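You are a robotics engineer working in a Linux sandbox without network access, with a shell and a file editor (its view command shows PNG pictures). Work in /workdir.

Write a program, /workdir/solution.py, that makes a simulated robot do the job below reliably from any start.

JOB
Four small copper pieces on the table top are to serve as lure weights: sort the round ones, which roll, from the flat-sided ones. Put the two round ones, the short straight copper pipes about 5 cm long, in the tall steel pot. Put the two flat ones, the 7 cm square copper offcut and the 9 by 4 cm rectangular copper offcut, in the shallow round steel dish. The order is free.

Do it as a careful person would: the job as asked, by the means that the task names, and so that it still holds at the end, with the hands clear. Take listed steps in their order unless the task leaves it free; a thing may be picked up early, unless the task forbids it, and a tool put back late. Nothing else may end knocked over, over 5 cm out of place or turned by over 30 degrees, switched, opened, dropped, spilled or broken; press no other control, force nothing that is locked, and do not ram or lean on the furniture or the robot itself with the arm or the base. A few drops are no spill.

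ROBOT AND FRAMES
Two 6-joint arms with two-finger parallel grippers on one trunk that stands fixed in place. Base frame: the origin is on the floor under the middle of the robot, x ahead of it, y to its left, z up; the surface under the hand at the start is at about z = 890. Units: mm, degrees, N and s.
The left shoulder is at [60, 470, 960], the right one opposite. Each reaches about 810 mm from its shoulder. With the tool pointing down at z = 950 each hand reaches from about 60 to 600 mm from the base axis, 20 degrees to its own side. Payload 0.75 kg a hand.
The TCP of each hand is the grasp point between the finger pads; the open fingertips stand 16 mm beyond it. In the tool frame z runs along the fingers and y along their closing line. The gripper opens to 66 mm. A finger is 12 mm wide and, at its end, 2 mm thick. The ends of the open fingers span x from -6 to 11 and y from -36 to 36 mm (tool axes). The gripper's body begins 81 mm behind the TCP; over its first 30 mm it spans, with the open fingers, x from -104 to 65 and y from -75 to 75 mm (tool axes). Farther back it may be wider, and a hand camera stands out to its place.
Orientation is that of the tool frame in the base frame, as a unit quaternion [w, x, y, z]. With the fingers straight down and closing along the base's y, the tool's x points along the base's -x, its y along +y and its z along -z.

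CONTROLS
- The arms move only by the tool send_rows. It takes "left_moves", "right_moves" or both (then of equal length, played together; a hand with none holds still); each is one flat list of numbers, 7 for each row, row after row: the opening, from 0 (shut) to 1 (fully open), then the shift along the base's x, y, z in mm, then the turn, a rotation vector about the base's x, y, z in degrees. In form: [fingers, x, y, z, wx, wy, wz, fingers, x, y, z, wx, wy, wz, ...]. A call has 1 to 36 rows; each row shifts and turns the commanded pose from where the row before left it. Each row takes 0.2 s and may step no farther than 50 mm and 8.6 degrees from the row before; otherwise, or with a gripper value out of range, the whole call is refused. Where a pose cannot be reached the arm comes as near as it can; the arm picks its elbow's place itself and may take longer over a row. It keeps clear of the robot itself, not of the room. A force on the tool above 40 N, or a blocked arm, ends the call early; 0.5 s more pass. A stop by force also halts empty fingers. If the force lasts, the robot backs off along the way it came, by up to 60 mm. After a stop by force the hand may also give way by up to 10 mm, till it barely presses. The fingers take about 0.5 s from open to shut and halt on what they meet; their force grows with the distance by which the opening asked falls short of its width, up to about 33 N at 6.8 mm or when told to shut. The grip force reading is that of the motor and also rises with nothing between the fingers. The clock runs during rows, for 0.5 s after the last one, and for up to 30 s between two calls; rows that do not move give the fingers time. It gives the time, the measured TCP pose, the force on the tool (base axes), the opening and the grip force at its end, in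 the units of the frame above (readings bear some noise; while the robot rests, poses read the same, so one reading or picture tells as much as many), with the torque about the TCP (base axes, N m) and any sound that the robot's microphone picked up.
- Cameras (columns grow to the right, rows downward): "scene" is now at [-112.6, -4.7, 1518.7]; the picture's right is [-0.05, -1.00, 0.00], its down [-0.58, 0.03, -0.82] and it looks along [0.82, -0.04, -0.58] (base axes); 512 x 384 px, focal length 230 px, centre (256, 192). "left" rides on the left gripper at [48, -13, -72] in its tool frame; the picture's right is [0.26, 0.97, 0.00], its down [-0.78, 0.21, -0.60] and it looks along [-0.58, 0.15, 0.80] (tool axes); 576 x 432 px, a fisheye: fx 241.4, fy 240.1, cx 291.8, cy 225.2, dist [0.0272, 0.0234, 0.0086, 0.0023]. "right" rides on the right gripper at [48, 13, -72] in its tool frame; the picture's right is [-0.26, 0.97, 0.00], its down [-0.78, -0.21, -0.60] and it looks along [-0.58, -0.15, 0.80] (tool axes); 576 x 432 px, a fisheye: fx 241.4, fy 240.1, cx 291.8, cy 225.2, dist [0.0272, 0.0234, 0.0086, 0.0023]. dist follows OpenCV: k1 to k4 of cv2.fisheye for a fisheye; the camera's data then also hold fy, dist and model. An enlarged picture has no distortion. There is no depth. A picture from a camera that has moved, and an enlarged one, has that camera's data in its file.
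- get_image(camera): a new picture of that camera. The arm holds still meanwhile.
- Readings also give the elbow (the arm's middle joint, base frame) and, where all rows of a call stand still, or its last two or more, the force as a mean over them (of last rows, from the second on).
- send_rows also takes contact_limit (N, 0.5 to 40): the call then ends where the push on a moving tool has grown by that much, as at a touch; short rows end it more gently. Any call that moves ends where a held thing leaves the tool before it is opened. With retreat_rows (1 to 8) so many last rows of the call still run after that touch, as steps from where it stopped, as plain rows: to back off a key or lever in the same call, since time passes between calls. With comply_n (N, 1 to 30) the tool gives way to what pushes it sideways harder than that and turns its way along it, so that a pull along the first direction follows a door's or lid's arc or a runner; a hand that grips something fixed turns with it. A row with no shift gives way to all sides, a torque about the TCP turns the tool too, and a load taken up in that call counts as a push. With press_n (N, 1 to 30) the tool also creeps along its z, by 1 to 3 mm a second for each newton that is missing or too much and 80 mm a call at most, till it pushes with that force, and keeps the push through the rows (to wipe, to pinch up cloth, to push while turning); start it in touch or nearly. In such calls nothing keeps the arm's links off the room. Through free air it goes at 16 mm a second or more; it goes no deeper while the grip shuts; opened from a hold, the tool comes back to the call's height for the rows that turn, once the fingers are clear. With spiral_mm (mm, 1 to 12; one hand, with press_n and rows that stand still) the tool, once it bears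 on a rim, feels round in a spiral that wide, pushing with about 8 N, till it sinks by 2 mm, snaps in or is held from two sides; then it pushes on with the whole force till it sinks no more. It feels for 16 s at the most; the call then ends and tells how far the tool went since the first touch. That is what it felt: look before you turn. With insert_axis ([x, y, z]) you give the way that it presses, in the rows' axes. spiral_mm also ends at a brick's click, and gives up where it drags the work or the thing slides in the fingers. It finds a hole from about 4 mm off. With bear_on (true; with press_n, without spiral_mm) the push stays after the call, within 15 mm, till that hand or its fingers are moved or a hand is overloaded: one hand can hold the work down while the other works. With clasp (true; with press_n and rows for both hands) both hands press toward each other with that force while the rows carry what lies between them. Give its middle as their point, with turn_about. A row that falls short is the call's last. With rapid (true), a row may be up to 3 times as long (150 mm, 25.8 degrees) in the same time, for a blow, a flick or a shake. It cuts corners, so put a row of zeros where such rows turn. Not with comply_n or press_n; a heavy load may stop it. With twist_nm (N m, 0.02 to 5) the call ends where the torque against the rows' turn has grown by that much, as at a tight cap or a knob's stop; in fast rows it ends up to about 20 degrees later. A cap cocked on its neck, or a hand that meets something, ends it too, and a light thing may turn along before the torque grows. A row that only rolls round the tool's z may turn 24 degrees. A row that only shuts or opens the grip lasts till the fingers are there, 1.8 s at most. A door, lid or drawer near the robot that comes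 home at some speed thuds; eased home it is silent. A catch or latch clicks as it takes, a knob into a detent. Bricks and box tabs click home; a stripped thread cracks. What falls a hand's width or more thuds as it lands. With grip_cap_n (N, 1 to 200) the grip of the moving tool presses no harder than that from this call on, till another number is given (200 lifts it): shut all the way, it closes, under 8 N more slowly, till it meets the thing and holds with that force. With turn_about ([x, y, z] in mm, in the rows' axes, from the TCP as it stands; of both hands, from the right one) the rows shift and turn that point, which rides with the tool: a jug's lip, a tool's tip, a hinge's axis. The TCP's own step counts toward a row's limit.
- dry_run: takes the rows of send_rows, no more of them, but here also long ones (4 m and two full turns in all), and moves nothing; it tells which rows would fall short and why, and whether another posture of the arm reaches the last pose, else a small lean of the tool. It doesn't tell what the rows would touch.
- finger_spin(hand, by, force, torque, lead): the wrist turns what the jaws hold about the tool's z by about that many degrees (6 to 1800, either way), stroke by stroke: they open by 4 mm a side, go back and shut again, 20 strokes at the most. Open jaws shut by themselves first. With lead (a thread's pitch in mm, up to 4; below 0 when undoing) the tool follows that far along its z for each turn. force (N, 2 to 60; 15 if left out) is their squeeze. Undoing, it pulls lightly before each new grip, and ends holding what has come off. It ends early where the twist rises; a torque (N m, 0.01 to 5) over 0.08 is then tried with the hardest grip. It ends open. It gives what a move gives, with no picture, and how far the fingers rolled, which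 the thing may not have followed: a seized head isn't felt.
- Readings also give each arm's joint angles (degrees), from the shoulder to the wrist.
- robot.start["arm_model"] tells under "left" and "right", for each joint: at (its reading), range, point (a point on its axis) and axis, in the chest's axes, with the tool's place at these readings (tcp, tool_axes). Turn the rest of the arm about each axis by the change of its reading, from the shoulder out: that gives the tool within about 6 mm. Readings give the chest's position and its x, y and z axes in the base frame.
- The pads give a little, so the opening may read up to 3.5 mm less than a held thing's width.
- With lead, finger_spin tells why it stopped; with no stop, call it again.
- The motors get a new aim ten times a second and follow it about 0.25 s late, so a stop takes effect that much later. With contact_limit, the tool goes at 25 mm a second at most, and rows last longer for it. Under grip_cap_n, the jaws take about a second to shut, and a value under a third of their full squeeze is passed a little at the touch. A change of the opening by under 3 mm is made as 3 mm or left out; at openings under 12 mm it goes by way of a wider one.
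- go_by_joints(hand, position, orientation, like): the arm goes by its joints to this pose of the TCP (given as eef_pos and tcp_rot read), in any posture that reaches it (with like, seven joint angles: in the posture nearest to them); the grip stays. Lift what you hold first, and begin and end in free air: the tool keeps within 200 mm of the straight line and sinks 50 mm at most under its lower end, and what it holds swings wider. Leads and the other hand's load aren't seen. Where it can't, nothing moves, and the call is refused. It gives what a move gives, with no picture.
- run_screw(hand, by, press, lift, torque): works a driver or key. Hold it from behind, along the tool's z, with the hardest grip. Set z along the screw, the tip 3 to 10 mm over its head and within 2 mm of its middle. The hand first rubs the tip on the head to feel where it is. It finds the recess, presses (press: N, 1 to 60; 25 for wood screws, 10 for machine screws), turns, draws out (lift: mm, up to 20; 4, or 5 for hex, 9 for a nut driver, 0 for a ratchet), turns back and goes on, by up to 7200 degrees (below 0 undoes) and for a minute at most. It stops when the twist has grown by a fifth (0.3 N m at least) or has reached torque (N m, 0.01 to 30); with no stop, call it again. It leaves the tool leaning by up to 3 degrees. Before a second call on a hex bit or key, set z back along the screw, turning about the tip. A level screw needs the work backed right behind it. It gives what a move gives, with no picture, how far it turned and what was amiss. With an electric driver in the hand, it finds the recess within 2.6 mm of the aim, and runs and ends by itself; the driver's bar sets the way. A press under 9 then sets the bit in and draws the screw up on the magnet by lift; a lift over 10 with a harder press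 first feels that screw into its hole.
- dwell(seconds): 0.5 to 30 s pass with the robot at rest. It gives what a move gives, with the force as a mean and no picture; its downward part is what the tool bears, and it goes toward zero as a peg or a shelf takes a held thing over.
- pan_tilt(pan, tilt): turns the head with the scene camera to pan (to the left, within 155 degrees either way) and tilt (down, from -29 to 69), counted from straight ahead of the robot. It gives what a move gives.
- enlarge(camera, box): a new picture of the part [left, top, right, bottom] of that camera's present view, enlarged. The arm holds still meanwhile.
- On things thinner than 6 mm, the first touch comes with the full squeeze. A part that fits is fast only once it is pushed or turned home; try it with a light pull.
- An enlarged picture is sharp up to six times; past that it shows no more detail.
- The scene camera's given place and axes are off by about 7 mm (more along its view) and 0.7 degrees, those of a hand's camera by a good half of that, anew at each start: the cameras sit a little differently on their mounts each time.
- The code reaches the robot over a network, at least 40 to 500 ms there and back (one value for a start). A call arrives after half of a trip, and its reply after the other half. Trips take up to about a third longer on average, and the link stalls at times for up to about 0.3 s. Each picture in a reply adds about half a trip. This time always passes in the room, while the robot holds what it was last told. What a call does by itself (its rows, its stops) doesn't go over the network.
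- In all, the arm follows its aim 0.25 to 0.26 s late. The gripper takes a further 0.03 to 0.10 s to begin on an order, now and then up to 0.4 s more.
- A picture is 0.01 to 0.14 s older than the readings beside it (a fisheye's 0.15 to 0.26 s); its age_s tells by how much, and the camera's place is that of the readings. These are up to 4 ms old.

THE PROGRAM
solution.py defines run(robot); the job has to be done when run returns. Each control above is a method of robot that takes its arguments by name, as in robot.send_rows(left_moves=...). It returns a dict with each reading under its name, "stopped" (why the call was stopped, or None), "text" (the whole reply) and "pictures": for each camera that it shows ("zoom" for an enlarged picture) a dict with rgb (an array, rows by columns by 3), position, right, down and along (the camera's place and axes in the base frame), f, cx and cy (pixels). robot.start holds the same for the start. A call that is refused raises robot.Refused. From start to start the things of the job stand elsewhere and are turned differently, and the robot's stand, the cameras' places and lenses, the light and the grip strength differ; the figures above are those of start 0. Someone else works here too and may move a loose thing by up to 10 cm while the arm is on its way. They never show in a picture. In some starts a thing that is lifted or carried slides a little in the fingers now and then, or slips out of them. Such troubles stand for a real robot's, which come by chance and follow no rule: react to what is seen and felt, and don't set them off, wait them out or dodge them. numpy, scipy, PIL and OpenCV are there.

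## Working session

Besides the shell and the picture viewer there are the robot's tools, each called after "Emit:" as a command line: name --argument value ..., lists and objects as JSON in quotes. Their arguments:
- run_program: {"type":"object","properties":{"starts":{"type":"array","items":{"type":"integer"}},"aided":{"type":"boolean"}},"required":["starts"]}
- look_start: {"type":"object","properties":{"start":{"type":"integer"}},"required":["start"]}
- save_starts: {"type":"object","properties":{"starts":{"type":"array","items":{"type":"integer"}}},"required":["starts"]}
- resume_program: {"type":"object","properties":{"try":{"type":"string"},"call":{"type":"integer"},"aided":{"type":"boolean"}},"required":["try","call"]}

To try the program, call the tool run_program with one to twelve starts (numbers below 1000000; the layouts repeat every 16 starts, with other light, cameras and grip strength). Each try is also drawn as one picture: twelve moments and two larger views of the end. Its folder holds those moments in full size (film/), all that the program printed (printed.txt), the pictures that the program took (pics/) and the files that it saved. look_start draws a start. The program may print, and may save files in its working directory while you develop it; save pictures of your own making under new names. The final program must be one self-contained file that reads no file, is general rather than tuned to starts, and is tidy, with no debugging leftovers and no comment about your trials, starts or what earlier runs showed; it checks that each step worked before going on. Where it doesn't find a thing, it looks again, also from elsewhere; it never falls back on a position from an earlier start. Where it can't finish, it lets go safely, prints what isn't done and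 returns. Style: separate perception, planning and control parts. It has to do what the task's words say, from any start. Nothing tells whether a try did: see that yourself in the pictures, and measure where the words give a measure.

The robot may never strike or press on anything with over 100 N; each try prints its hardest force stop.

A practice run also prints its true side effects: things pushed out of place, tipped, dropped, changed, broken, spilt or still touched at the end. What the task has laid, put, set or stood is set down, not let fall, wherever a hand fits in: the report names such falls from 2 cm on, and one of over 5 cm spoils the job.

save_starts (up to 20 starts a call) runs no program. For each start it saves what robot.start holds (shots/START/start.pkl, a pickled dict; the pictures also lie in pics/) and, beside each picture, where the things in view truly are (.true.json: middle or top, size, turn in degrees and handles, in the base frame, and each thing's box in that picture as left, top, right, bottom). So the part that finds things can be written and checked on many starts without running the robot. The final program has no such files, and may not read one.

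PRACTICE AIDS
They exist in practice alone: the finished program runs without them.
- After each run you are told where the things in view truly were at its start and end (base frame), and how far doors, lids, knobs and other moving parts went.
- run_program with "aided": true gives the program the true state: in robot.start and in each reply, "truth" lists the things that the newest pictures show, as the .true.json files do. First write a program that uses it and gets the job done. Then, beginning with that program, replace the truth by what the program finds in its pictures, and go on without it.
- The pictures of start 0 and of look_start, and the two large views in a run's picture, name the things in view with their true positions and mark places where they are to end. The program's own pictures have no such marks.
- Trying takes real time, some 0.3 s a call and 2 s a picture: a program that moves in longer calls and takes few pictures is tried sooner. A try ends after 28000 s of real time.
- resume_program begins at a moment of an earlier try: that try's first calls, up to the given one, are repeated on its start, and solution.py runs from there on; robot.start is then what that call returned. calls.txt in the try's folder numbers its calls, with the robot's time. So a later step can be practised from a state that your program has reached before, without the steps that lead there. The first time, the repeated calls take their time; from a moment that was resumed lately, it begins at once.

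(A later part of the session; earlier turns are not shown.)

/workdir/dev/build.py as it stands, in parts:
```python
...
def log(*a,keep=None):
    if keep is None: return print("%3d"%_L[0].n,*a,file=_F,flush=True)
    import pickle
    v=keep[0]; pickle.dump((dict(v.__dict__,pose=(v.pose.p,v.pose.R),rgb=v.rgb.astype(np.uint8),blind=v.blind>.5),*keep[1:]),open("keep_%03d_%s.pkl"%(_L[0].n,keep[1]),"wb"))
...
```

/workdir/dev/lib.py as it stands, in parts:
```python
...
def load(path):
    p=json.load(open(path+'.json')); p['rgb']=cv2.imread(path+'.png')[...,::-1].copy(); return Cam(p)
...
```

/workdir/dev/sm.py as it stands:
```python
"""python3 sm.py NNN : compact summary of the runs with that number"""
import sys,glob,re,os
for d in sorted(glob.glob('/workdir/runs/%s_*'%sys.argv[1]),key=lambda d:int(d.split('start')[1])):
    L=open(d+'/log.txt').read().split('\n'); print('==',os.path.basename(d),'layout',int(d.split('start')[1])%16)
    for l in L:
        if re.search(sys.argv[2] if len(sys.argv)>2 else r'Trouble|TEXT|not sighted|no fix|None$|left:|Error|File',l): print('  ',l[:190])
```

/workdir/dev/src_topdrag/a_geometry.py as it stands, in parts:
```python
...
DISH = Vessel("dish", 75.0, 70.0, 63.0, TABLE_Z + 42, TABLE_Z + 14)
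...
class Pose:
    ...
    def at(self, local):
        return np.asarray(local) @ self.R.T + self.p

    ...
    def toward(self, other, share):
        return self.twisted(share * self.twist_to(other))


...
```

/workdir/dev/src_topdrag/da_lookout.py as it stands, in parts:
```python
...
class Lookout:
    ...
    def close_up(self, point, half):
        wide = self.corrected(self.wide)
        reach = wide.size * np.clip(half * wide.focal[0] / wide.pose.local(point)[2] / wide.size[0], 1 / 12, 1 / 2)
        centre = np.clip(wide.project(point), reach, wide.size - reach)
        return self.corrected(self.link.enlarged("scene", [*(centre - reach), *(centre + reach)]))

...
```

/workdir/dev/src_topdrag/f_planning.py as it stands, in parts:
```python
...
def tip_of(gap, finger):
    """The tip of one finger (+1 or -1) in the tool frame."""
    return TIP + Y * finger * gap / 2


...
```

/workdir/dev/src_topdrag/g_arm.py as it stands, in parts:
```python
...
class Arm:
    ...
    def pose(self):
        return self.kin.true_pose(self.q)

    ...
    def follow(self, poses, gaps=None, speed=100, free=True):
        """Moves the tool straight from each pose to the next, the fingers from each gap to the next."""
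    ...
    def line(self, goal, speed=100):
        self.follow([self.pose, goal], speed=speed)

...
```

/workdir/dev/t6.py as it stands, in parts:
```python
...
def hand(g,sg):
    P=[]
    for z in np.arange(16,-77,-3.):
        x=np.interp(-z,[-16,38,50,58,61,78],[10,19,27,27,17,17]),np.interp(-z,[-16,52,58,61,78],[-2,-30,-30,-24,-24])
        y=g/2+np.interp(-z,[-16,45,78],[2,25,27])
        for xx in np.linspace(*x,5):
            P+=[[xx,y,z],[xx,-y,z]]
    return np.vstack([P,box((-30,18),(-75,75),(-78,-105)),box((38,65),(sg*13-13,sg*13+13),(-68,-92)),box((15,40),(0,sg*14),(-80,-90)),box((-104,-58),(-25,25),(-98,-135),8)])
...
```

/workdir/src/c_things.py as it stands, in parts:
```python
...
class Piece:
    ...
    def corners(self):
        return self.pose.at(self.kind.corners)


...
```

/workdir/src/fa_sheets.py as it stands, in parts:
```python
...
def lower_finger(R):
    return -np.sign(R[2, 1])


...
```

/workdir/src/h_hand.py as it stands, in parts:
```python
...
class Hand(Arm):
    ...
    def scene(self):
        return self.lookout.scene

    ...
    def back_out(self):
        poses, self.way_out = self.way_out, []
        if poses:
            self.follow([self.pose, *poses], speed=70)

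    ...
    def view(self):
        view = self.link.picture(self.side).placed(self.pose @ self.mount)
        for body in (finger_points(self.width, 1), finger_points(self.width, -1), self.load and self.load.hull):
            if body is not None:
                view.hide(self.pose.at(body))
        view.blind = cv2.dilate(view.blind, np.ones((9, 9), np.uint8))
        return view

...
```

Emit:
run_program --starts '[50,51,55,56,57,58,59,60,62,63]'

```text
start 50: the program ran to its end; ended at 301 s after 147 calls; force stops 0; side effects: copper offcut was let fall 3 cm into its place; picture: runs/018_start50/film.png
truly, at the start (base frame, mm): short copper pipe middle [340.0, 100.0, 930.0], turned -78.0 degrees; steel quench pot middle [539.0, 112.0, 948.0], turned -14.0 degrees; short copper pipe middle [341.0, 7.0, 930.0], turned -103.0 degrees; copper offcut middle [341.0, -3.0, 922.0], turned -13.0 degrees; dish top [398.0, -130.0, 904.0], turned -90.0 degrees; copper offcut middle [344.0, 91.0, 922.0], turned -78.0 degrees; firebrick middle [358.0, 90.0, 906.0], turned -90.0 degrees; steel parts dish middle [398.0, -130.0, 911.0], turned -90.0 degrees; wooden mallet middle [378.0, -350.0, 920.0], turned -86.0 degrees; fourth bend of the curved copper strip middle [624.0, 242.0, 890.0], turned to 0.0 degrees (shut 0.0, open 70.0); curved copper strip middle [614.0, 285.0, 890.0], turned -90.0 degrees
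truly, at the end (base frame, mm): steel quench pot middle [539.0, 112.0, 948.0], turned -14.0 degrees; copper offcut middle [415.0, -121.0, 904.0], turned -9.0 degrees; dish top [398.0, -130.0, 904.0], turned -90.0 degrees; copper offcut middle [405.0, -130.0, 905.0], turned -15.0 degrees; wooden mallet middle [378.0, -350.0, 920.0], turned -86.0 degrees; steel parts dish middle [398.0, -130.0, 911.0], turned -90.0 degrees; firebrick middle [358.0, 90.0, 906.0], turned -90.0 degrees; first bend of the curved copper strip middle [603.0, 422.0, 890.0], turned to 0.0 degrees (shut 0.0, open 70.0); second bend of the curved copper strip middle [604.0, 377.0, 890.0], turned to 0.0 degrees (shut 0.0, open 70.0); third bend of the curved copper strip middle [608.0, 331.0, 890.0], turned to 0.0 degrees (shut 0.0, open 70.0); curved copper strip middle [614.0, 285.0, 890.0], turned -90.0 degrees; fourth bend of the curved copper strip middle [624.0, 242.0, 890.0], turned to 0.0 degrees (shut 0.0, open 70.0)
truly, parts that move: fourth bend of the curved copper strip turns from 0 (shut) to 70 (open) degrees: 0 at the start, 0 to 0 on the way, 0 at the end; first bend of the curved copper strip turns from 0 (shut) to 70 (open) degrees: 0 at the start, 0 to 0 on the way, 0 at the end; second bend of the curved copper strip turns from 0 (shut) to 70 (open) degrees: 0 at the start, 0 to 0 on the way, 0 at the end; third bend of the curved copper strip turns from 0 (shut) to 70 (open) degrees: 0 at the start, 0 to 0 on the way, 0 at the end; fifth bend of the curved copper strip turns from 0 (shut) to 70 (open) degrees: 0 at the start, 0 to 0 on the way, 0 at the end; sixth bend of the curved copper strip turns from 0 (shut) to 70 (open) degrees: 0 at the start, 0 to 0 on the way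, 0 at the end
left: 0 [] troubles 0

start 51: the program ran to its end; ended at 305 s after 149 calls; force stops 0; side effects: none; picture: runs/018_start51/film.png
truly, at the start (base frame, mm): short copper pipe middle [302.0, 73.0, 930.0], turned -19.0 degrees; steel quench pot middle [538.0, -54.0, 948.0], turned 24.0 degrees; short copper pipe middle [341.0, -90.0, 930.0], turned 114.0 degrees; copper offcut middle [335.0, -82.0, 922.0], turned -156.0 degrees; dish top [380.0, -232.0, 904.0], turned -90.0 degrees; copper offcut middle [312.0, 72.0, 922.0], turned -19.0 degrees; firebrick middle [340.0, -12.0, 906.0], turned -90.0 degrees; steel parts dish middle [380.0, -232.0, 911.0], turned -90.0 degrees; first bend of the curved copper strip middle [553.0, 372.0, 890.0], turned to 0.0 degrees (shut 0.0, open 70.0); second bend of the curved copper strip middle [554.0, 327.0, 890.0], turned to 0.0 degrees (shut 0.0, open 70.0); third bend of the curved copper strip middle [558.0, 281.0, 890.0], turned to 0.0 degrees (shut 0.0, open 70.0)
truly, at the end (base frame, mm): steel quench pot middle [538.0, -54.0, 948.0], turned 23.0 degrees; copper offcut middle [393.0, -228.0, 906.0], turned -160.0 degrees; dish top [380.0, -232.0, 904.0], turned -90.0 degrees; copper offcut middle [392.0, -226.0, 904.0], turned -2.0 degrees; wooden mallet middle [360.0, -452.0, 920.0], turned -86.0 degrees; steel parts dish middle [380.0, -232.0, 911.0], turned -90.0 degrees; first bend of the curved copper strip middle [553.0, 372.0, 890.0], turned to 0.0 degrees (shut 0.0, open 70.0); second bend of the curved copper strip middle [554.0, 327.0, 890.0], turned to 0.0 degrees (shut 0.0, open 70.0); third bend of the curved copper strip middle [558.0, 281.0, 890.0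], turned to 0.0 degrees (shut 0.0, open 70.0); curved copper strip middle [564.0, 236.0, 890.0], turned -90.0 degrees; fourth bend of the curved copper strip middle [574.0, 192.0, 890.0], turned to 0.0 degrees (shut 0.0, open 70.0); firebrick middle [340.0, -12.0, 906.0], turned -90.0 degrees
truly, parts that move: first bend of the curved copper strip turns from 0 (shut) to 70 (open) degrees: 0 at the start, 0 to 0 on the way, 0 at the end; second bend of the curved copper strip turns from 0 (shut) to 70 (open) degrees: 0 at the start, 0 to 0 on the way, 0 at the end; third bend of the curved copper strip turns from 0 (shut) to 70 (open) degrees: 0 at the start, 0 to 0 on the way, 0 at the end; fourth bend of the curved copper strip turns from 0 (shut) to 70 (open) degrees: 0 at the start, 0 to 0 on the way, 0 at the end; fifth bend of the curved copper strip turns from 0 (shut) to 70 (open) degrees: 0 at the start, 0 to 0 on the way, 0 at the end; sixth bend of the curved copper strip turns from 0 (shut) to 70 (open) degrees: 0 at the start, 0 to 0 on the way, 0 at the end
left: 0 [] troubles 0

start 55: the program ran to its end; ended at 347 s after 168 calls; force stops 0; side effects: none; picture: runs/018_start55/film.png
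truly, at the start (base frame, mm): short copper pipe middle [331.0, 112.0, 930.0], turned -116.0 degrees; steel quench pot middle [521.0, -95.0, 948.0], turned -96.0 degrees; short copper pipe middle [282.0, -46.0, 930.0], turned -92.0 degrees; copper offcut middle [284.0, -56.0, 922.0], turned -2.0 degrees; dish top [348.0, -180.0, 904.0], turned -90.0 degrees; copper offcut middle [329.0, 102.0, 922.0], turned -116.0 degrees; steel parts dish middle [348.0, -180.0, 911.0], turned -90.0 degrees; firebrick middle [308.0, 40.0, 906.0], turned -90.0 degrees; first bend of the curved copper strip middle [553.0, 372.0, 890.0], turned to 0.0 degrees (shut 0.0, open 70.0); wooden mallet middle [328.0, -400.0, 920.0], turned -86.0 degrees; second bend of the curved copper strip middle [554.0, 327.0, 890.0], turned to 0.0 degrees (shut 0.0, open 70.0); third bend of the curved copper strip middle [558.0, 281.0, 890.0], turned to 0.0 degrees (shut 0.0, open 70.0)
truly, at the end (base frame, mm): steel quench pot middle [521.0, -95.0, 948.0], turned -96.0 degrees; copper offcut middle [362.0, -176.0, 904.0], turned 3.0 degrees; dish top [348.0, -180.0, 904.0], turned -90.0 degrees; copper offcut middle [345.0, -161.0, 905.0], turned -24.0 degrees; wooden mallet middle [328.0, -400.0, 920.0], turned -86.0 degrees; steel parts dish middle [348.0, -180.0, 911.0], turned -90.0 degrees; first bend of the curved copper strip middle [553.0, 372.0, 890.0], turned to 0.0 degrees (shut 0.0, open 70.0); second bend of the curved copper strip middle [554.0, 327.0, 890.0], turned to 0.0 degrees (shut 0.0, open 70.0); third bend of the curved copper strip middle [558.0, 281.0, 890.0], turned to 0.0 degrees (shut 0.0, open 70.0); curved copper strip middle [564.0, 235.0, 890.0], turned -90.0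 degrees; firebrick middle [308.0, 40.0, 906.0], turned -90.0 degrees; fourth bend of the curved copper strip middle [574.0, 192.0, 890.0], turned to 0.0 degrees (shut 0.0, open 70.0)
truly, parts that move: first bend of the curved copper strip turns from 0 (shut) to 70 (open) degrees: 0 at the start, 0 to 0 on the way, 0 at the end; second bend of the curved copper strip turns from 0 (shut) to 70 (open) degrees: 0 at the start, 0 to 0 on the way, 0 at the end; third bend of the curved copper strip turns from 0 (shut) to 70 (open) degrees: 0 at the start, 0 to 0 on the way, 0 at the end; fourth bend of the curved copper strip turns from 0 (shut) to 70 (open) degrees: 0 at the start, 0 to 0 on the way, 0 at the end; fifth bend of the curved copper strip turns from 0 (shut) to 70 (open) degrees: 0 at the start, 0 to 0 on the way, 0 at the end; sixth bend of the curved copper strip turns from 0 (shut) to 70 (open) degrees: 0 at the start, 0 to 0 on the way, 0 at the end
Trouble: the rectangular offcut is not where it was
left: 0 [] troubles 1

start 56: the program ran to its end; ended at 398 s after 172 calls; force stops 0; side effects: none; picture: runs/018_start56/film.png
truly, at the start (base frame, mm): short copper pipe middle [281.0, 71.0, 930.0], turned -120.0 degrees; steel quench pot middle [456.0, 68.0, 948.0], turned -10.0 degrees; short copper pipe middle [312.0, -47.0, 930.0], turned 145.0 degrees; copper offcut middle [302.0, -43.0, 922.0], turned -125.0 degrees; dish top [343.0, -180.0, 904.0], turned -90.0 degrees; copper offcut middle [278.0, 61.0, 922.0], turned -120.0 degrees; steel parts dish middle [343.0, -180.0, 911.0], turned -90.0 degrees; firebrick middle [303.0, 40.0, 906.0], turned -90.0 degrees; first bend of the curved copper strip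 middle [553.0, 372.0, 890.0], turned to 0.0 degrees (shut 0.0, open 70.0); second bend of the curved copper strip middle [554.0, 327.0, 890.0], turned to 0.0 degrees (shut 0.0, open 70.0); third bend of the curved copper strip middle [558.0, 281.0, 890.0], turned to 0.0 degrees (shut 0.0, open 70.0); wooden mallet middle [323.0, -400.0, 920.0], turned -86.0 degrees
truly, at the end (base frame, mm): steel quench pot middle [456.0, 68.0, 948.0], turned -10.0 degrees; copper offcut middle [356.0, -175.0, 904.0], turned -152.0 degrees; dish top [343.0, -180.0, 904.0], turned -90.0 degrees; copper offcut middle [346.0, -155.0, 911.0], turned -33.0 degrees; wooden mallet middle [323.0, -400.0, 920.0], turned -86.0 degrees; steel parts dish middle [343.0, -180.0, 911.0], turned -90.0 degrees; first bend of the curved copper strip middle [553.0, 372.0, 890.0], turned to 0.0 degrees (shut 0.0, open 70.0); second bend of the curved copper strip middle [554.0, 327.0, 890.0], turned to 0.0 degrees (shut 0.0, open 70.0); third bend of the curved copper strip middle [558.0, 281.0, 890.0], turned to 0.0 degrees (shut 0.0, open 70.0); curved copper strip middle [564.0, 236.0, 890.0], turned -90.0 degrees; fourth bend of the curved copper strip middle [574.0, 192.0, 890.0], turned to 0.0 degrees (shut 0.0, open 70.0); firebrick middle [303.0, 40.0, 906.0], turned -90.0 degrees
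truly, parts that move: first bend of the curved copper strip turns from 0 (shut) to 70 (open) degrees: 0 at the start, 0 to 0 on the way, 0 at the end; second bend of the curved copper strip turns from 0 (shut) to 70 (open) degrees: 0 at the start, 0 to 0 on the way, 0 at the end; third bend of the curved copper strip turns from 0 (shut) to 70 (open) degrees: 0 at the start, 0 to 0 on the way, 0 at the end; fourth bend of the curved copper strip turns from 0 (shut) to 70 (open) degrees: 0 at the start, 0 to 0 on the way, 0 at the end; fifth bend of the curved copper strip turns from 0 (shut) to 70 (open) degrees: 0 at the start, 0 to 0 on the way, 0 at the end; sixth bend of the curved copper strip turns from 0 (shut) to 70 (open) degrees: 0 at the start, 0 to 0 on the way, 0 at the end
left: 0 [] troubles 0

start 57: the program ran to its end; ended at 291 s after 153 calls; force stops 0; side effects: none; picture: runs/018_start57/film.png
truly, at the start (base frame, mm): short copper pipe middle [324.0, 20.0, 930.0], turned 52.0 degrees; steel quench pot middle [556.0, -24.0, 948.0], turned -55.0 degrees; short copper pipe middle [320.0, -70.0, 930.0], turned 127.0 degrees; copper offcut middle [312.0, -63.0, 922.0], turned -143.0 degrees; dish top [380.0, -231.0, 904.0], turned -90.0 degrees; copper offcut middle [328.0, 29.0, 922.0], turned 52.0 degrees; steel parts dish middle [380.0, -231.0, 911.0], turned -90.0 degrees; firebrick middle [340.0, -11.0, 906.0], turned -90.0 degrees; first bend of the curved copper strip middle [553.0, 372.0, 890.0], turned to 0.0 degrees (shut 0.0, open 70.0); second bend of the curved copper strip middle [554.0, 327.0, 890.0], turned to 0.0 degrees (shut 0.0, open 70.0); wooden mallet middle [360.0, -451.0, 920.0], turned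 -86.0 degrees; third bend of the curved copper strip middle [558.0, 281.0, 890.0], turned to 0.0 degrees (shut 0.0, open 70.0)
truly, at the end (base frame, mm): steel quench pot middle [556.0, -24.0, 948.0], turned -55.0 degrees; copper offcut middle [393.0, -230.0, 904.0], turned -152.0 degrees; dish top [380.0, -231.0, 904.0], turned -90.0 degrees; copper offcut middle [393.0, -228.0, 905.0], turned 109.0 degrees; wooden mallet middle [360.0, -451.0, 920.0], turned -86.0 degrees; steel parts dish middle [380.0, -231.0, 911.0], turned -90.0 degrees; first bend of the curved copper strip middle [553.0, 372.0, 890.0], turned to 0.0 degrees (shut 0.0, open 70.0); second bend of the curved copper strip middle [554.0, 327.0, 890.0], turned to 0.0 degrees (shut 0.0, open 70.0); third bend of the curved copper strip middle [558.0, 281.0, 890.0], turned to 0.0 degrees (shut 0.0, open 70.0); curved copper strip middle [564.0, 236.0, 890.0], turned -90.0 degrees; fourth bend of the curved copper strip middle [574.0, 192.0, 890.0], turned to 0.0 degrees (shut 0.0, open 70.0); fifth bend of the curved copper strip middle [586.0, 148.0, 890.0], turned to 0.0 degrees (shut 0.0, open 70.0)
truly, parts that move: first bend of the curved copper strip turns from 0 (shut) to 70 (open) degrees: 0 at the start, 0 to 0 on the way, 0 at the end; second bend of the curved copper strip turns from 0 (shut) to 70 (open) degrees: 0 at the start, 0 to 0 on the way, 0 at the end; third bend of the curved copper strip turns from 0 (shut) to 70 (open) degrees: 0 at the start, 0 to 0 on the way, 0 at the end; fourth bend of the curved copper strip turns from 0 (shut) to 70 (open) degrees: 0 at the start, 0 to 0 on the way, 0 at the end; fifth bend of the curved copper strip turns from 0 (shut) to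 70 (open) degrees: 0 at the start, 0 to 0 on the way, 0 at the end; sixth bend of the curved copper strip turns from 0 (shut) to 70 (open) degrees: 0 at the start, 0 to 0 on the way, 0 at the end
left: 0 [] troubles 0

start 58: the program ran to its end; ended at 338 s after 152 calls; force stops 0; side effects: none; picture: runs/018_start58/film.png
truly, at the start (base frame, mm): short copper pipe middle [377.0, 147.0, 930.0], turned -159.0 degrees; steel quench pot middle [678.0, 140.0, 948.0], turned -178.0 degrees; short copper pipe middle [388.0, 86.0, 930.0], turned -69.0 degrees; copper offcut middle [394.0, 77.0, 922.0], turned 21.0 degrees; dish top [430.0, -61.0, 904.0], turned -90.0 degrees; copper offcut middle [368.0, 142.0, 922.0], turned -159.0 degrees; wooden mallet middle [410.0, -281.0, 920.0], turned -86.0 degrees; firebrick middle [390.0, 159.0, 906.0], turned -90.0 degrees; steel parts dish middle [430.0, -61.0, 911.0], turned -90.0 degrees; propane torch middle [705.0, -507.0, 1071.0], turned -160.0 degrees; torch gas valve middle [729.0, -575.0, 1181.0], turned to 0.0 degrees (shut 0.0, open 180.0)
truly, at the end (base frame, mm): steel quench pot middle [678.0, 140.0, 948.0], turned -178.0 degrees; copper offcut middle [440.0, -49.0, 904.0], turned 49.0 degrees; dish top [430.0, -61.0, 904.0], turned -90.0 degrees; copper offcut middle [443.0, -57.0, 905.0], turned 109.0 degrees; wooden mallet middle [410.0, -281.0, 920.0], turned -86.0 degrees; firebrick middle [393.0, 155.0, 906.0], turned -90.0 degrees; third bend of the curved copper strip middle [608.0, 431.0, 890.0], turned to 0.0 degrees (shut 0.0, open 70.0); second bend of the curved copper strip middle [604.0, 477.0, 890.0], turned to 0.0 degrees (shut 0.0, open 70.0); curved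 copper strip middle [614.0, 386.0, 890.0], turned -90.0 degrees; first bend of the curved copper strip middle [603.0, 522.0, 890.0], turned to 0.0 degrees (shut 0.0, open 70.0); fourth bend of the curved copper strip middle [624.0, 342.0, 890.0], turned to 0.0 degrees (shut 0.0, open 70.0); red igniter button middle [703.0, -502.0, 1233.0], slid to -0.0 (shut 0.0, open 4.0); fifth bend of the curved copper strip middle [636.0, 298.0, 890.0], turned to 0.0 degrees (shut 0.0, open 70.0); steel parts dish middle [430.0, -61.0, 911.0], turned -90.0 degrees; propane torch middle [705.0, -507.0, 1071.0], turned -160.0 degrees
truly, parts that move: torch gas valve turns from 0 (shut) to 180 (open) degrees: 0 at the start, 0 to 0 on the way, 0 at the end; third bend of the curved copper strip turns from 0 (shut) to 70 (open) degrees: 0 at the start, 0 to 0 on the way, 0 at the end; second bend of the curved copper strip turns from 0 (shut) to 70 (open) degrees: 0 at the start, 0 to 0 on the way, 0 at the end; first bend of the curved copper strip turns from 0 (shut) to 70 (open) degrees: 0 at the start, 0 to 0 on the way, 0 at the end; fourth bend of the curved copper strip turns from 0 (shut) to 70 (open) degrees: 0 at the start, 0 to 0 on the way, 0 at the end; fifth bend of the curved copper strip turns from 0 (shut) to 70 (open) degrees: 0 at the start, 0 to 0 on the way, 0 at the end; sixth bend of the curved copper strip turns from 0 (shut) to 70 (open) degrees: 0 at the start, 0 to 0 on the way, 0 at the end; twelfth bend of the large copper sheet turns from 0 (shut) to 45 (open) degrees: -0 at the start, -0 to -0 on the way, -0 at the end
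left: 0 [] troubles 0

start 59: the program ran to its end; ended at 380 s after 171 calls; force stops 0; side effects: none; picture: runs/018_start59/film.png
truly, at the start (base frame, mm): short copper pipe middle [378.0, 112.0, 930.0], turned 135.0 degrees; steel quench pot middle [630.0, 130.0, 948.0], turned 92.0 degrees; short copper pipe middle [360.0, 58.0, 930.0], turned -90.0 degrees; copper offcut middle [362.0, 48.0, 922.0], turned 0.0 degrees; dish top [430.0, -102.0, 904.0], turned -90.0 degrees; copper offcut middle [369.0, 118.0, 922.0], turned 135.0 degrees; wooden mallet middle [410.0, -322.0, 920.0], turned -86.0 degrees; firebrick middle [390.0, 118.0, 906.0], turned -90.0 degrees; steel parts dish middle [430.0, -102.0, 911.0], turned -90.0 degrees; propane torch middle [705.0, -507.0, 1071.0], turned -160.0 degrees; torch gas valve middle [729.0, -575.0, 1181.0], turned to 0.0 degrees (shut 0.0, open 180.0)
truly, at the end (base frame, mm): steel quench pot middle [630.0, 130.0, 948.0], turned 92.0 degrees; copper offcut middle [442.0, -97.0, 904.0], turned 13.0 degrees; dish top [430.0, -102.0, 904.0], turned -90.0 degrees; copper offcut middle [440.0, -95.0, 905.0], turned 129.0 degrees; wooden mallet middle [410.0, -322.0, 920.0], turned -86.0 degrees; firebrick middle [390.0, 118.0, 906.0], turned -90.0 degrees; third bend of the curved copper strip middle [608.0, 431.0, 890.0], turned to 0.0 degrees (shut 0.0, open 70.0); steel parts dish middle [430.0, -102.0, 911.0], turned -90.0 degrees; curved copper strip middle [614.0, 386.0, 890.0], turned -90.0 degrees; second bend of the curved copper strip middle [604.0, 477.0, 890.0], turned to 0.0 degrees (shut 0.0, open 70.0); fourth bend of the curved copper strip middle [624.0, 342.0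, 890.0], turned to 0.0 degrees (shut 0.0, open 70.0); first bend of the curved copper strip middle [603.0, 522.0, 890.0], turned to 0.0 degrees (shut 0.0, open 70.0); fifth bend of the curved copper strip middle [636.0, 298.0, 890.0], turned to 0.0 degrees (shut 0.0, open 70.0)
truly, parts that move: torch gas valve turns from 0 (shut) to 180 (open) degrees: 0 at the start, 0 to 0 on the way, 0 at the end; third bend of the curved copper strip turns from 0 (shut) to 70 (open) degrees: 0 at the start, 0 to 0 on the way, 0 at the end; second bend of the curved copper strip turns from 0 (shut) to 70 (open) degrees: 0 at the start, 0 to 0 on the way, 0 at the end; first bend of the curved copper strip turns from 0 (shut) to 70 (open) degrees: 0 at the start, 0 to 0 on the way, 0 at the end; fourth bend of the curved copper strip turns from 0 (shut) to 70 (open) degrees: 0 at the start, 0 to 0 on the way, 0 at the end; fifth bend of the curved copper strip turns from 0 (shut) to 70 (open) degrees: 0 at the start, 0 to 0 on the way, 0 at the end; sixth bend of the curved copper strip turns from 0 (shut) to 70 (open) degrees: 0 at the start, 0 to 0 on the way, 0 at the end
Trouble: the hand does not get to its place
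left: 0 [] troubles 1

start 60: the program ran to its end; ended at 304 s after 157 calls; force stops 0; side effects: none; picture: runs/018_start60/film.png
truly, at the start (base frame, mm): short copper pipe middle [323.0, 174.0, 930.0], turned -72.0 degrees; steel quench pot middle [587.0, -11.0, 948.0], turned 50.0 degrees; short copper pipe middle [331.0, 57.0, 930.0], turned 65.0 degrees; copper offcut middle [333.0, 67.0, 922.0], turned 155.0 degrees; dish top [380.0, -132.0, 904.0], turned -90.0 degrees; copper offcut middle [328.0, 165.0, 922.0], turned -72.0 degrees; wooden mallet middle [360.0, -352.0, 920.0], turned -86.0 degrees; firebrick middle [340.0, 88.0, 906.0], turned -90.0 degrees; red igniter button middle [653.0, -552.0, 1233.0], slid to -0.0 (shut 0.0, open 4.0); propane torch middle [655.0, -557.0, 1071.0], turned -160.0 degrees; torch gas valve middle [679.0, -625.0, 1181.0], turned to 0.0 degrees (shut 0.0, open 180.0); fourth bend of the curved copper strip middle [574.0, 292.0, 890.0], turned to 0.0 degrees (shut 0.0, open 70.0); fifth bend of the curved copper strip middle [586.0, 248.0, 890.0], turned to 0.0 degrees (shut 0.0, open 70.0); curved copper strip middle [564.0, 336.0, 890.0], turned -90.0 degrees; sixth bend of the curved copper strip middle [600.0, 205.0, 890.0], turned to 0.0 degrees (shut 0.0, open 70.0); steel parts dish middle [380.0, -132.0, 911.0], turned -90.0 degrees
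truly, at the end (base frame, mm): steel quench pot middle [587.0, -11.0, 948.0], turned 50.0 degrees; copper offcut middle [393.0, -128.0, 904.0], turned -172.0 degrees; dish top [381.0, -132.0, 904.0], turned -89.0 degrees; copper offcut middle [385.0, -125.0, 905.0], turned -17.0 degrees; wooden mallet middle [360.0, -352.0, 920.0], turned -86.0 degrees; second bend of the curved copper strip middle [554.0, 427.0, 890.0], turned to 0.0 degrees (shut 0.0, open 70.0); third bend of the curved copper strip middle [558.0, 381.0, 890.0], turned to 0.0 degrees (shut 0.0, open 70.0); steel parts dish middle [381.0, -132.0, 911.0], turned -89.0 degrees; first bend of the curved copper strip middle [553.0, 472.0, 890.0], turned to 0.0 degrees (shut 0.0, open 70.0); curved copper strip middle [564.0, 336.0, 890.0], turned -90.0 degrees; fourth bend of the curved copper strip middle [574.0, 292.0, 890.0], turned to 0.0 degrees (shut 0.0, open 70.0); firebrick middle [340.0, 88.0, 906.0], turned -90.0 degrees; red igniter button middle [653.0, -552.0, 1233.0], slid to -0.0 (shut 0.0, open 4.0); fifth bend of the curved copper strip middle [586.0, 248.0, 890.0], turned to 0.0 degrees (shut 0.0, open 70.0); propane torch middle [655.0, -557.0, 1071.0], turned -160.0 degrees; sixth bend of the curved copper strip middle [600.0, 205.0, 890.0], turned to 0.0 degrees (shut 0.0, open 70.0)
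truly, parts that move: red igniter button slides from 0 (shut) to 4 (open) mm: -0 at the start, -0 to -0 on the way, -0 at the end; torch gas valve turns from 0 (shut) to 180 (open) degrees: 0 at the start, 0 to 0 on the way, 0 at the end; fourth bend of the curved copper strip turns from 0 (shut) to 70 (open) degrees: 0 at the start, 0 to 0 on the way, 0 at the end; fifth bend of the curved copper strip turns from 0 (shut) to 70 (open) degrees: 0 at the start, 0 to 0 on the way, 0 at the end; sixth bend of the curved copper strip turns from 0 (shut) to 70 (open) degrees: 0 at the start, 0 to 0 on the way, 0 at the end; second bend of the curved copper strip turns from 0 (shut) to 70 (open) degrees: 0 at the start, 0 to 0 on the way, 0 at the end; third bend of the curved copper strip turns from 0 (shut) to 70 (open) degrees: 0 at the start, 0 to 0 on the way, 0 at the end; first bend of the curved copper strip turns from 0 (shut) to 70 (open) degrees: 0 at the start, 0 to 0 on the way, 0 at the end
left: 0 [] troubles 0

start 62: the program ran to its end; ended at 274 s after 145 calls; force stops 0; side effects: none; picture: runs/018_start62/film.png
truly, at the start (base frame, mm): short copper pipe middle [351.0, 92.0, 930.0], turned -9.0 degrees; steel quench pot middle [623.0, -25.0, 948.0], turned 73.0 degrees; short copper pipe middle [362.0, -8.0, 930.0], turned -65.0 degrees; copper offcut middle [368.0, -16.0, 922.0], turned 25.0 degrees; dish top [430.0, -148.0, 904.0], turned -90.0 degrees; copper offcut middle [361.0, 93.0, 922.0], turned -9.0 degrees; firebrick middle [390.0, 72.0, 906.0], turned -90.0 degrees; steel parts dish middle [430.0, -148.0, 911.0], turned -90.0 degrees; wooden mallet middle [410.0, -368.0, 920.0], turned -86.0 degrees
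truly, at the end (base frame, mm): steel quench pot middle [628.0, -27.0, 948.0], turned 74.0 degrees; copper offcut middle [441.0, -138.0, 904.0], turned 38.0 degrees; dish top [430.0, -148.0, 904.0], turned -90.0 degrees; copper offcut middle [439.0, -143.0, 905.0], turned -1.0 degrees; wooden mallet middle [410.0, -368.0, 920.0], turned -86.0 degrees; steel parts dish middle [430.0, -148.0, 911.0], turned -90.0 degrees; first bend of the curved copper strip middle [603.0, 372.0, 890.0], turned to 0.0 degrees (shut 0.0, open 70.0); second bend of the curved copper strip middle [604.0, 327.0, 890.0], turned to 0.0 degrees (shut 0.0, open 70.0); firebrick middle [390.0, 72.0, 906.0], turned -90.0 degrees; third bend of the curved copper strip middle [608.0, 281.0, 890.0], turned to 0.0 degrees (shut 0.0, open 70.0); curved copper strip middle [614.0, 235.0, 890.0], turned -90.0 degrees
truly, parts that move: first bend of the curved copper strip turns from 0 (shut) to 70 (open) degrees: 0 at the start, 0 to 0 on the way, 0 at the end; second bend of the curved copper strip turns from 0 (shut) to 70 (open) degrees: 0 at the start, 0 to 0 on the way, 0 at the end; third bend of the curved copper strip turns from 0 (shut) to 70 (open) degrees: 0 at the start, 0 to 0 on the way, 0 at the end; fifth bend of the curved copper strip turns from 0 (shut) to 70 (open) degrees: 0 at the start, 0 to 0 on the way, 0 at the end; sixth bend of the curved copper strip turns from 0 (shut) to 70 (open) degrees: 0 at the start, 0 to 0 on the way, 0 at the end; fourth bend of the curved copper strip turns from 0 (shut) to 70 (open) degrees: 0 at the start, 0 to 0 on the way, 0 at the end
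left: 0 [] troubles 0

start 63: the program ran to its end; ended at 275 s after 133 calls; force stops 0; side effects: none; picture: runs/018_start63/film.png
truly, at the start (base frame, mm): short copper pipe middle [258.0, 118.0, 930.0], turned -28.0 degrees; steel quench pot middle [465.0, 123.0, 948.0], turned -99.0 degrees; short copper pipe middle [261.0, -40.0, 930.0], turned 85.0 degrees; copper offcut middle [260.0, -30.0, 922.0], turned 175.0 degrees; dish top [308.0, -180.0, 904.0], turned -90.0 degrees; copper offcut middle [268.0, 115.0, 922.0], turned -28.0 degrees; wooden mallet middle [288.0, -400.0, 920.0], turned -86.0 degrees; first bend of the curved copper strip middle [553.0, 372.0, 890.0], turned to 0.0 degrees (shut 0.0, open 70.0); steel parts dish middle [308.0, -180.0, 911.0], turned -90.0 degrees; second bend of the curved copper strip middle [554.0, 327.0, 890.0], turned to 0.0 degrees (shut 0.0, open 70.0); red igniter button middle [653.0, -652.0, 1233.0], slid to -0.0 (shut 0.0, open 4.0); third bend of the curved copper strip middle [558.0, 281.0, 890.0], turned to 0.0 degrees (shut 0.0, open 70.0); curved copper strip middle [564.0, 236.0, 890.0], turned -90.0 degrees; propane torch middle [655.0, -657.0, 1071.0], turned -160.0 degrees
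truly, at the end (base frame, mm): steel quench pot middle [465.0, 123.0, 948.0], turned -99.0 degrees; copper offcut middle [315.0, -174.0, 904.0], turned -159.0 degrees; dish top [308.0, -180.0, 904.0], turned -90.0 degrees; copper offcut middle [315.0, -171.0, 905.0], turned -5.0 degrees; wooden mallet middle [288.0, -400.0, 920.0], turned -86.0 degrees; steel parts dish middle [308.0, -180.0, 911.0], turned -90.0 degrees; first bend of the curved copper strip middle [553.0, 372.0, 890.0], turned to 0.0 degrees (shut 0.0, open 70.0); second bend of the curved copper strip middle [554.0, 327.0, 890.0], turned to 0.0 degrees (shut 0.0, open 70.0); third bend of the curved copper strip middle [558.0, 281.0, 890.0], turned to 0.0 degrees (shut 0.0, open 70.0); curved copper strip middle [564.0, 236.0, 890.0], turned -90.0 degrees; firebrick middle [268.0, 40.0, 906.0], turned -90.0 degrees; red igniter button middle [653.0, -652.0, 1233.0], slid to -0.0 (shut 0.0, open 4.0)
truly, parts that move: first bend of the curved copper strip turns from 0 (shut) to 70 (open) degrees: 0 at the start, 0 to 0 on the way, 0 at the end; second bend of the curved copper strip turns from 0 (shut) to 70 (open) degrees: 0 at the start, 0 to 0 on the way, 0 at the end; red igniter button slides from 0 (shut) to 4 (open) mm: -0 at the start, -0 to -0 on the way, -0 at the end; third bend of the curved copper strip turns from 0 (shut) to 70 (open) degrees: 0 at the start, 0 to 0 on the way, 0 at the end; fourth bend of the curved copper strip turns from 0 (shut) to 70 (open) degrees: 0 at the start, 0 to 0 on the way, 0 at the end; sixth bend of the curved copper strip turns from 0 (shut) to 70 (open) degrees: 0 at the start, 0 to 0 on the way, 0 at the end; fifth bend of the curved copper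 strip turns from 0 (shut) to 70 (open) degrees: 0 at the start, 0 to 0 on the way, 0 at the end
left: 0 [] troubles 0
```

```bash
cd /workdir && cp -r src dev/src_018 && python3 dev/sm.py 018 'Trouble|TEXT|not sighted|no fix|None|in pot' | cut -c1-220; for s in 50 56; do echo == $s; grep -A16 SCOOP runs/018_start$s/log.txt | grep -v "fix\|sight"| cut -c1-130; done
```

```text
== 018_start50 layout 2
     7 PIPE left None
    26   in pot [548.5 110.6 965.2] [-1.2  0.6 -1.6] F [-21.0, 17.4, -6.2]
    35 PIPE left None
    49   in pot [547.8 110.5 964.3] [-2.6  1.  -2.3] F [4.5, -2.6, 6.2]
== 018_start51 layout 3
     7 PIPE right None
    27   in pot [535.8 -48.3 974.6] [-2.6  0.3 -2.2] F [3.0, 3.4, 5.8]
    36 PIPE right None
    51   in pot [535.1 -49.7 970.6] [-2.1 -1.2 -0.3] F [3.3, 3.2, 6.3]
== 018_start55 layout 7
     7 PIPE left None
    27   in pot [ 530.6  -85.  1007.5] [ 0.5 -1.3  1.7] F [-8.5, 11.5, -0.4]
    28 TEXT None | ['heard: thud']
    36 PIPE right None
    57   in pot [542.  -86.8 959.3] [-1.6  0.3  0.5] F [-20.6, -17.9, -6.5]
    68 Trouble: the rectangular offcut is not where it was
== 018_start56 layout 8
     7 PIPE left None
    26   in pot [460.6  53.9 946.5] [-1.  -0.2  0.3] F [-15.2, 15.3, -3.6]
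    35 PIPE left None
    47   in pot [462.5  52.7 951.4] [-2.8  1.8 -1.1] F [-0.8, -0.1, 4.7]
== 018_start57 layout 9
     7 PIPE left None
    26   in pot [552.9 -19.3 996.8] [-0.7  0.3  0.4] F [-11.5, 9.9, 0.8]
    35 PIPE right None
    55   in pot [548.9 -14.4 988.3] [-0.2  0.3  0.4] F [-20.4, -18.1, -5.0]
== 018_start58 layout 10
     7 PIPE left None
    26   in pot [ 672.3  142.1 1000.4] [ 0.1 -0.   2.7] F [-4.4, 2.6, 4.1]
    27 TEXT None | ['heard: thud']
    35 PIPE left None
    48   in pot [ 673.7  144.7 1001.1] [1.  0.8 3.4] F [-28.3, 15.4, -6.0]
    59   no fix
== 018_start59 layout 11
     7 PIPE left None
    29   in pot [641.  130.2 983.2] [-0.5 -2.6 -1.5] F [24.9, -16.3, 3.8]
    38 PIPE left None
    54   in pot [642.2 132.2 985.1] [ 0.3 -0.3  0.5] F [-21.1, 14.0, -4.7]
   140 Trouble: the hand does not get to its place
== 018_start60 layout 12
     7 PIPE left None
    28   in pot [599.  -11.9 999.4] [-1.7  1.6 -2.2] F [0.7, -1.9, 5.8]
    37 PIPE left None
    50   in pot [ 600.   -13.  1001.3] [-0.5  0.1 -0.2] F [-19.8, 18.5, -3.1]
== 018_start62 layout 14
     7 PIPE right None
    27   in pot [ 632.7  -27.5 1002.3] [-2.9  2.3  0.6] F [-16.9, -13.0, -1.6]
    36 PIPE right None
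    51   in pot [ 638.6  -30.8 1004.7] [-0.3  0.2  2.9] F [-21.3, -15.2, -2.6]
== 018_start63 layout 15
     7 PIPE left None
    26   in pot [460.5 127.2 942.8] [1.6 1.7 0.9] F [-17.9, 12.8, -4.6]
    35 PIPE left None
    48   in pot [457.1 122.9 942.4] [-0.9 -1.8  0.2] F [-17.9, 14.3, -5.3]
== 50
 83 SCOOP rectangular offcut [ 91.4 -40.8   1. ]
 84   at right [279.7   1.5 985.2] q [ 88.  29.  83. -67.  78.  15.] F [-0.4, -18.0, 0.9]
 86   at right [281.   -6.  993.8] q [ 87.  22.  92. -70.  71.  15.] F [-1.2, 20.3, -2.0]
 92   reach miss 2.2 [-0.7  1.9 -0.9] F [-0.2, 14.8, -5.3]
 94   reach miss 0.5 [ 0.1 -0.4 -0.2] F [-3.5, -15.2, 2.5]
 95   load 0.0 30.7 23.9
 96   load 0.0 29.7 23.9
 97   at right [ 403.7 -130.2 1006. ] q [ 55.  -1. 112. -43.  33. -33.] F [7.7, 15.0, 0.2]
 97   load 0.0 29.9 23.9
 98   rim dish [ 1.5 -0.6 -1. ]
 99   stand [-1.5 -3.1  1.6] F [0.5, 1.0, 6.1]
 99   load 0.0 29.8 23.9
100   laid [ 1.6 -0.1 -0.7] F [-11.2, -11.4, -3.4]
--
125 SCOOP square offcut [-30.4 -38.3   1. ]
126   at right [285.  123.4 981.9] q [ 87.  44.  56. -65.  69.  -3.] F [-1.5, -23.0, -0.3]
128   at right [278.6 128.8 991.5] q [ 88.  54.  37. -65.  81.  -7.] F [0.6, -31.5, -2.7]
134   reach miss 4.9 [ 1.  -0.5 -4.8] F [0.5, 32.4, -4.1]
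137   reach miss 1.2 [1.  0.1 0.7] F [-2.8, -32.3, -0.8]
138   load 0.0 31.4 23.9
139   load 0.0 31.8 23.9
140   at right [ 396.6 -110.9 1005.9] q [ 58.   2. 109. -44.  36. -31.] F [8.5, 15.6, 0.3]
140   load 0.0 32.0 23.9
141   rim dish [0.9 0.6 0.1]
142   stand [ 0.7 -3.2  2.4] F [-0.6, 1.7, 5.7]
142   load 0.0 31.4 23.9
143   laid [ 1.8 -0.5  1.3] F [-10.5, -12.5, -1.9]
== 56
 93 SCOOP rectangular offcut [ 89.  -42.9   1. ]
 94   at right [221.9 -75.4 986.8] q [ 95.  10. 114. -70.  68.  26.] F [-1.0, 3.8, 4.6]
 99   reach miss 1.1 [-0.3  1.   0. ] F [0.1, -9.4, 2.7]
101   reach miss 0.8 [0.3 0.7 0.3] F [-0.9, -10.8, 3.3]
102   load 0.0 29.4 25.3
103   load 0.0 30.0 25.3
104   at right [ 348.3 -195.  1005.3] q [ 58. -14. 127. -47.  35. -21.] F [4.7, 12.2, -0.6]
104   load 0.0 29.9 25.3
105   rim dish [-0.1  1.2  0. ]
106   stand [-0.5 -0.7 -0.7] F [0.4, 0.7, 6.0]
106   load 0.0 30.2 25.3
107   laid [-0.7 -0.7 -0. ] F [-10.2, -8.8, -1.2]
109   at right [ 297.4 -397.5 1118.7] q [ 20. -19.  95.   0. 104.  21.] F [3.0, 1.1, -5.2]
--
147 SCOOP square offcut [-72.6 -45.2   1. ]
148   at right [218.4 100.5 971.5] q [ 93.  50.  49. -63.  84.   4.] F [0.6, -16.1, 1.0]
150   at right [217.7 100.2 992.2] q [ 94.  48.  48. -63.  85.   4.] F [0.9, -1.0, -7.9]
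154   reach miss 0.9 [-0.7  0.3 -0.5] F [-0.5, -15.8, 2.2]
160   reach miss 4.0 [0.4 2.  3.4] F [0.9, -4.0, -6.3]
161   load 0.0 30.3 25.3
162   load 0.0 30.1 25.3
165   at right [ 348.2 -182.1  999.7] q [ 60. -12. 126. -50.  35. -18.] F [-0.1, 0.2, 7.1]
165   load 0.0 30.0 25.3
166   rim dish [-1.1  0.1 -1. ]
167   stand [-1.3 -0.5  0.7] F [-1.0, 0.3, 4.6]
167   load 0.0 30.1 25.3
168   laid [-0.2 -1.2 -1. ] F [-8.4, -8.9, -2.6]
```

```bash
cd /workdir && cat > dev/x5.py <<'EOF'

def lay_sheet(hand, laying):
    def shot(tag):
        v=hand.view(); T=[t for t in hand.link.readings.get('truth',[]) if t['name']=='copper offcut']
        z=hand.lookout.close_up(hand.scene.vessels[DISH],95)
        cv2.imwrite('lay_%03d.png'%hand.link.n,np.hstack([cv2.resize(z.rgb,(384,288)),v.rgb[:288,150:534]]).astype(np.uint8)[...,::-1])
        log('LAY',tag,[(t['centre'],t['yaw']) for t in T],'tip',hand.pose.at(tip_of(hand.width,lower_finger(hand.pose.R))),hand.width)
    hand.way_out = [laying.poses[0]]
    log('LAY load',hand.load.kind.name,hand.load.corners[:,[0,2]].tolist())
    hand.line(laying.poses[1], 50); shot('stand')
    hand.load = None
    P=laying.poses
    st=[(P[1],0),(P[2],30),(P[2].toward(P[3],.33),30),(P[2].toward(P[3],.66),30),(P[3],30),(P[4],30)]
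    for (a,g),(b,h) in zip(st,st[1:]):
        hand.follow([a,b],[g,h],35); shot('')
    hand.way_out = [laying.poses[-1]]
    hand.back_out()
EOF
python3 dev/build.py dev/x5.py
```

```text
(no output)
```

Emit:
run_program --starts '[50]' --aided true

```text
start 50: the program ran to its end; ended at 303 s after 172 calls; force stops 0; side effects: none; picture: runs/019_start50/film.png
truly, at the start (base frame, mm): short copper pipe middle [340.0, 100.0, 930.0], turned -78.0 degrees; steel quench pot middle [539.0, 112.0, 948.0], turned -14.0 degrees; short copper pipe middle [341.0, 7.0, 930.0], turned -103.0 degrees; copper offcut middle [341.0, -3.0, 922.0], turned -13.0 degrees; dish top [398.0, -130.0, 904.0], turned -90.0 degrees; copper offcut middle [344.0, 91.0, 922.0], turned -78.0 degrees; firebrick middle [358.0, 90.0, 906.0], turned -90.0 degrees; steel parts dish middle [398.0, -130.0, 911.0], turned -90.0 degrees; wooden mallet middle [378.0, -350.0, 920.0], turned -86.0 degrees; fourth bend of the curved copper strip middle [624.0, 242.0, 890.0], turned to 0.0 degrees (shut 0.0, open 70.0); curved copper strip middle [614.0, 285.0, 890.0], turned -90.0 degrees
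truly, at the end (base frame, mm): steel quench pot middle [539.0, 112.0, 948.0], turned -14.0 degrees; copper offcut middle [413.0, -123.0, 904.0], turned 0.0 degrees; dish top [398.0, -130.0, 904.0], turned -90.0 degrees; copper offcut middle [404.0, -109.0, 905.0], turned -40.0 degrees; wooden mallet middle [378.0, -350.0, 920.0], turned -86.0 degrees; steel parts dish middle [398.0, -130.0, 911.0], turned -90.0 degrees; firebrick middle [358.0, 90.0, 906.0], turned -90.0 degrees; first bend of the curved copper strip middle [603.0, 422.0, 890.0], turned to 0.0 degrees (shut 0.0, open 70.0); second bend of the curved copper strip middle [604.0, 377.0, 890.0], turned to 0.0 degrees (shut 0.0, open 70.0); third bend of the curved copper strip middle [608.0, 331.0, 890.0], turned to 0.0 degrees (shut 0.0, open 70.0); curved copper strip middle [614.0, 285.0, 890.0], turned -90.0 degrees; fourth bend of the curved copper strip middle [624.0, 242.0, 890.0], turned to 0.0 degrees (shut 0.0, open 70.0)
truly, parts that move: fourth bend of the curved copper strip turns from 0 (shut) to 70 (open) degrees: 0 at the start, 0 to 0 on the way, 0 at the end; first bend of the curved copper strip turns from 0 (shut) to 70 (open) degrees: 0 at the start, 0 to 0 on the way, 0 at the end; second bend of the curved copper strip turns from 0 (shut) to 70 (open) degrees: 0 at the start, 0 to 0 on the way, 0 at the end; third bend of the curved copper strip turns from 0 (shut) to 70 (open) degrees: 0 at the start, 0 to 0 on the way, 0 at the end; fifth bend of the curved copper strip turns from 0 (shut) to 70 (open) degrees: 0 at the start, 0 to 0 on the way, 0 at the end; sixth bend of the curved copper strip turns from 0 (shut) to 70 (open) degrees: 0 at the start, 0 to 0 on the way,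 0 at the end
left: 0 [] troubles 0
```

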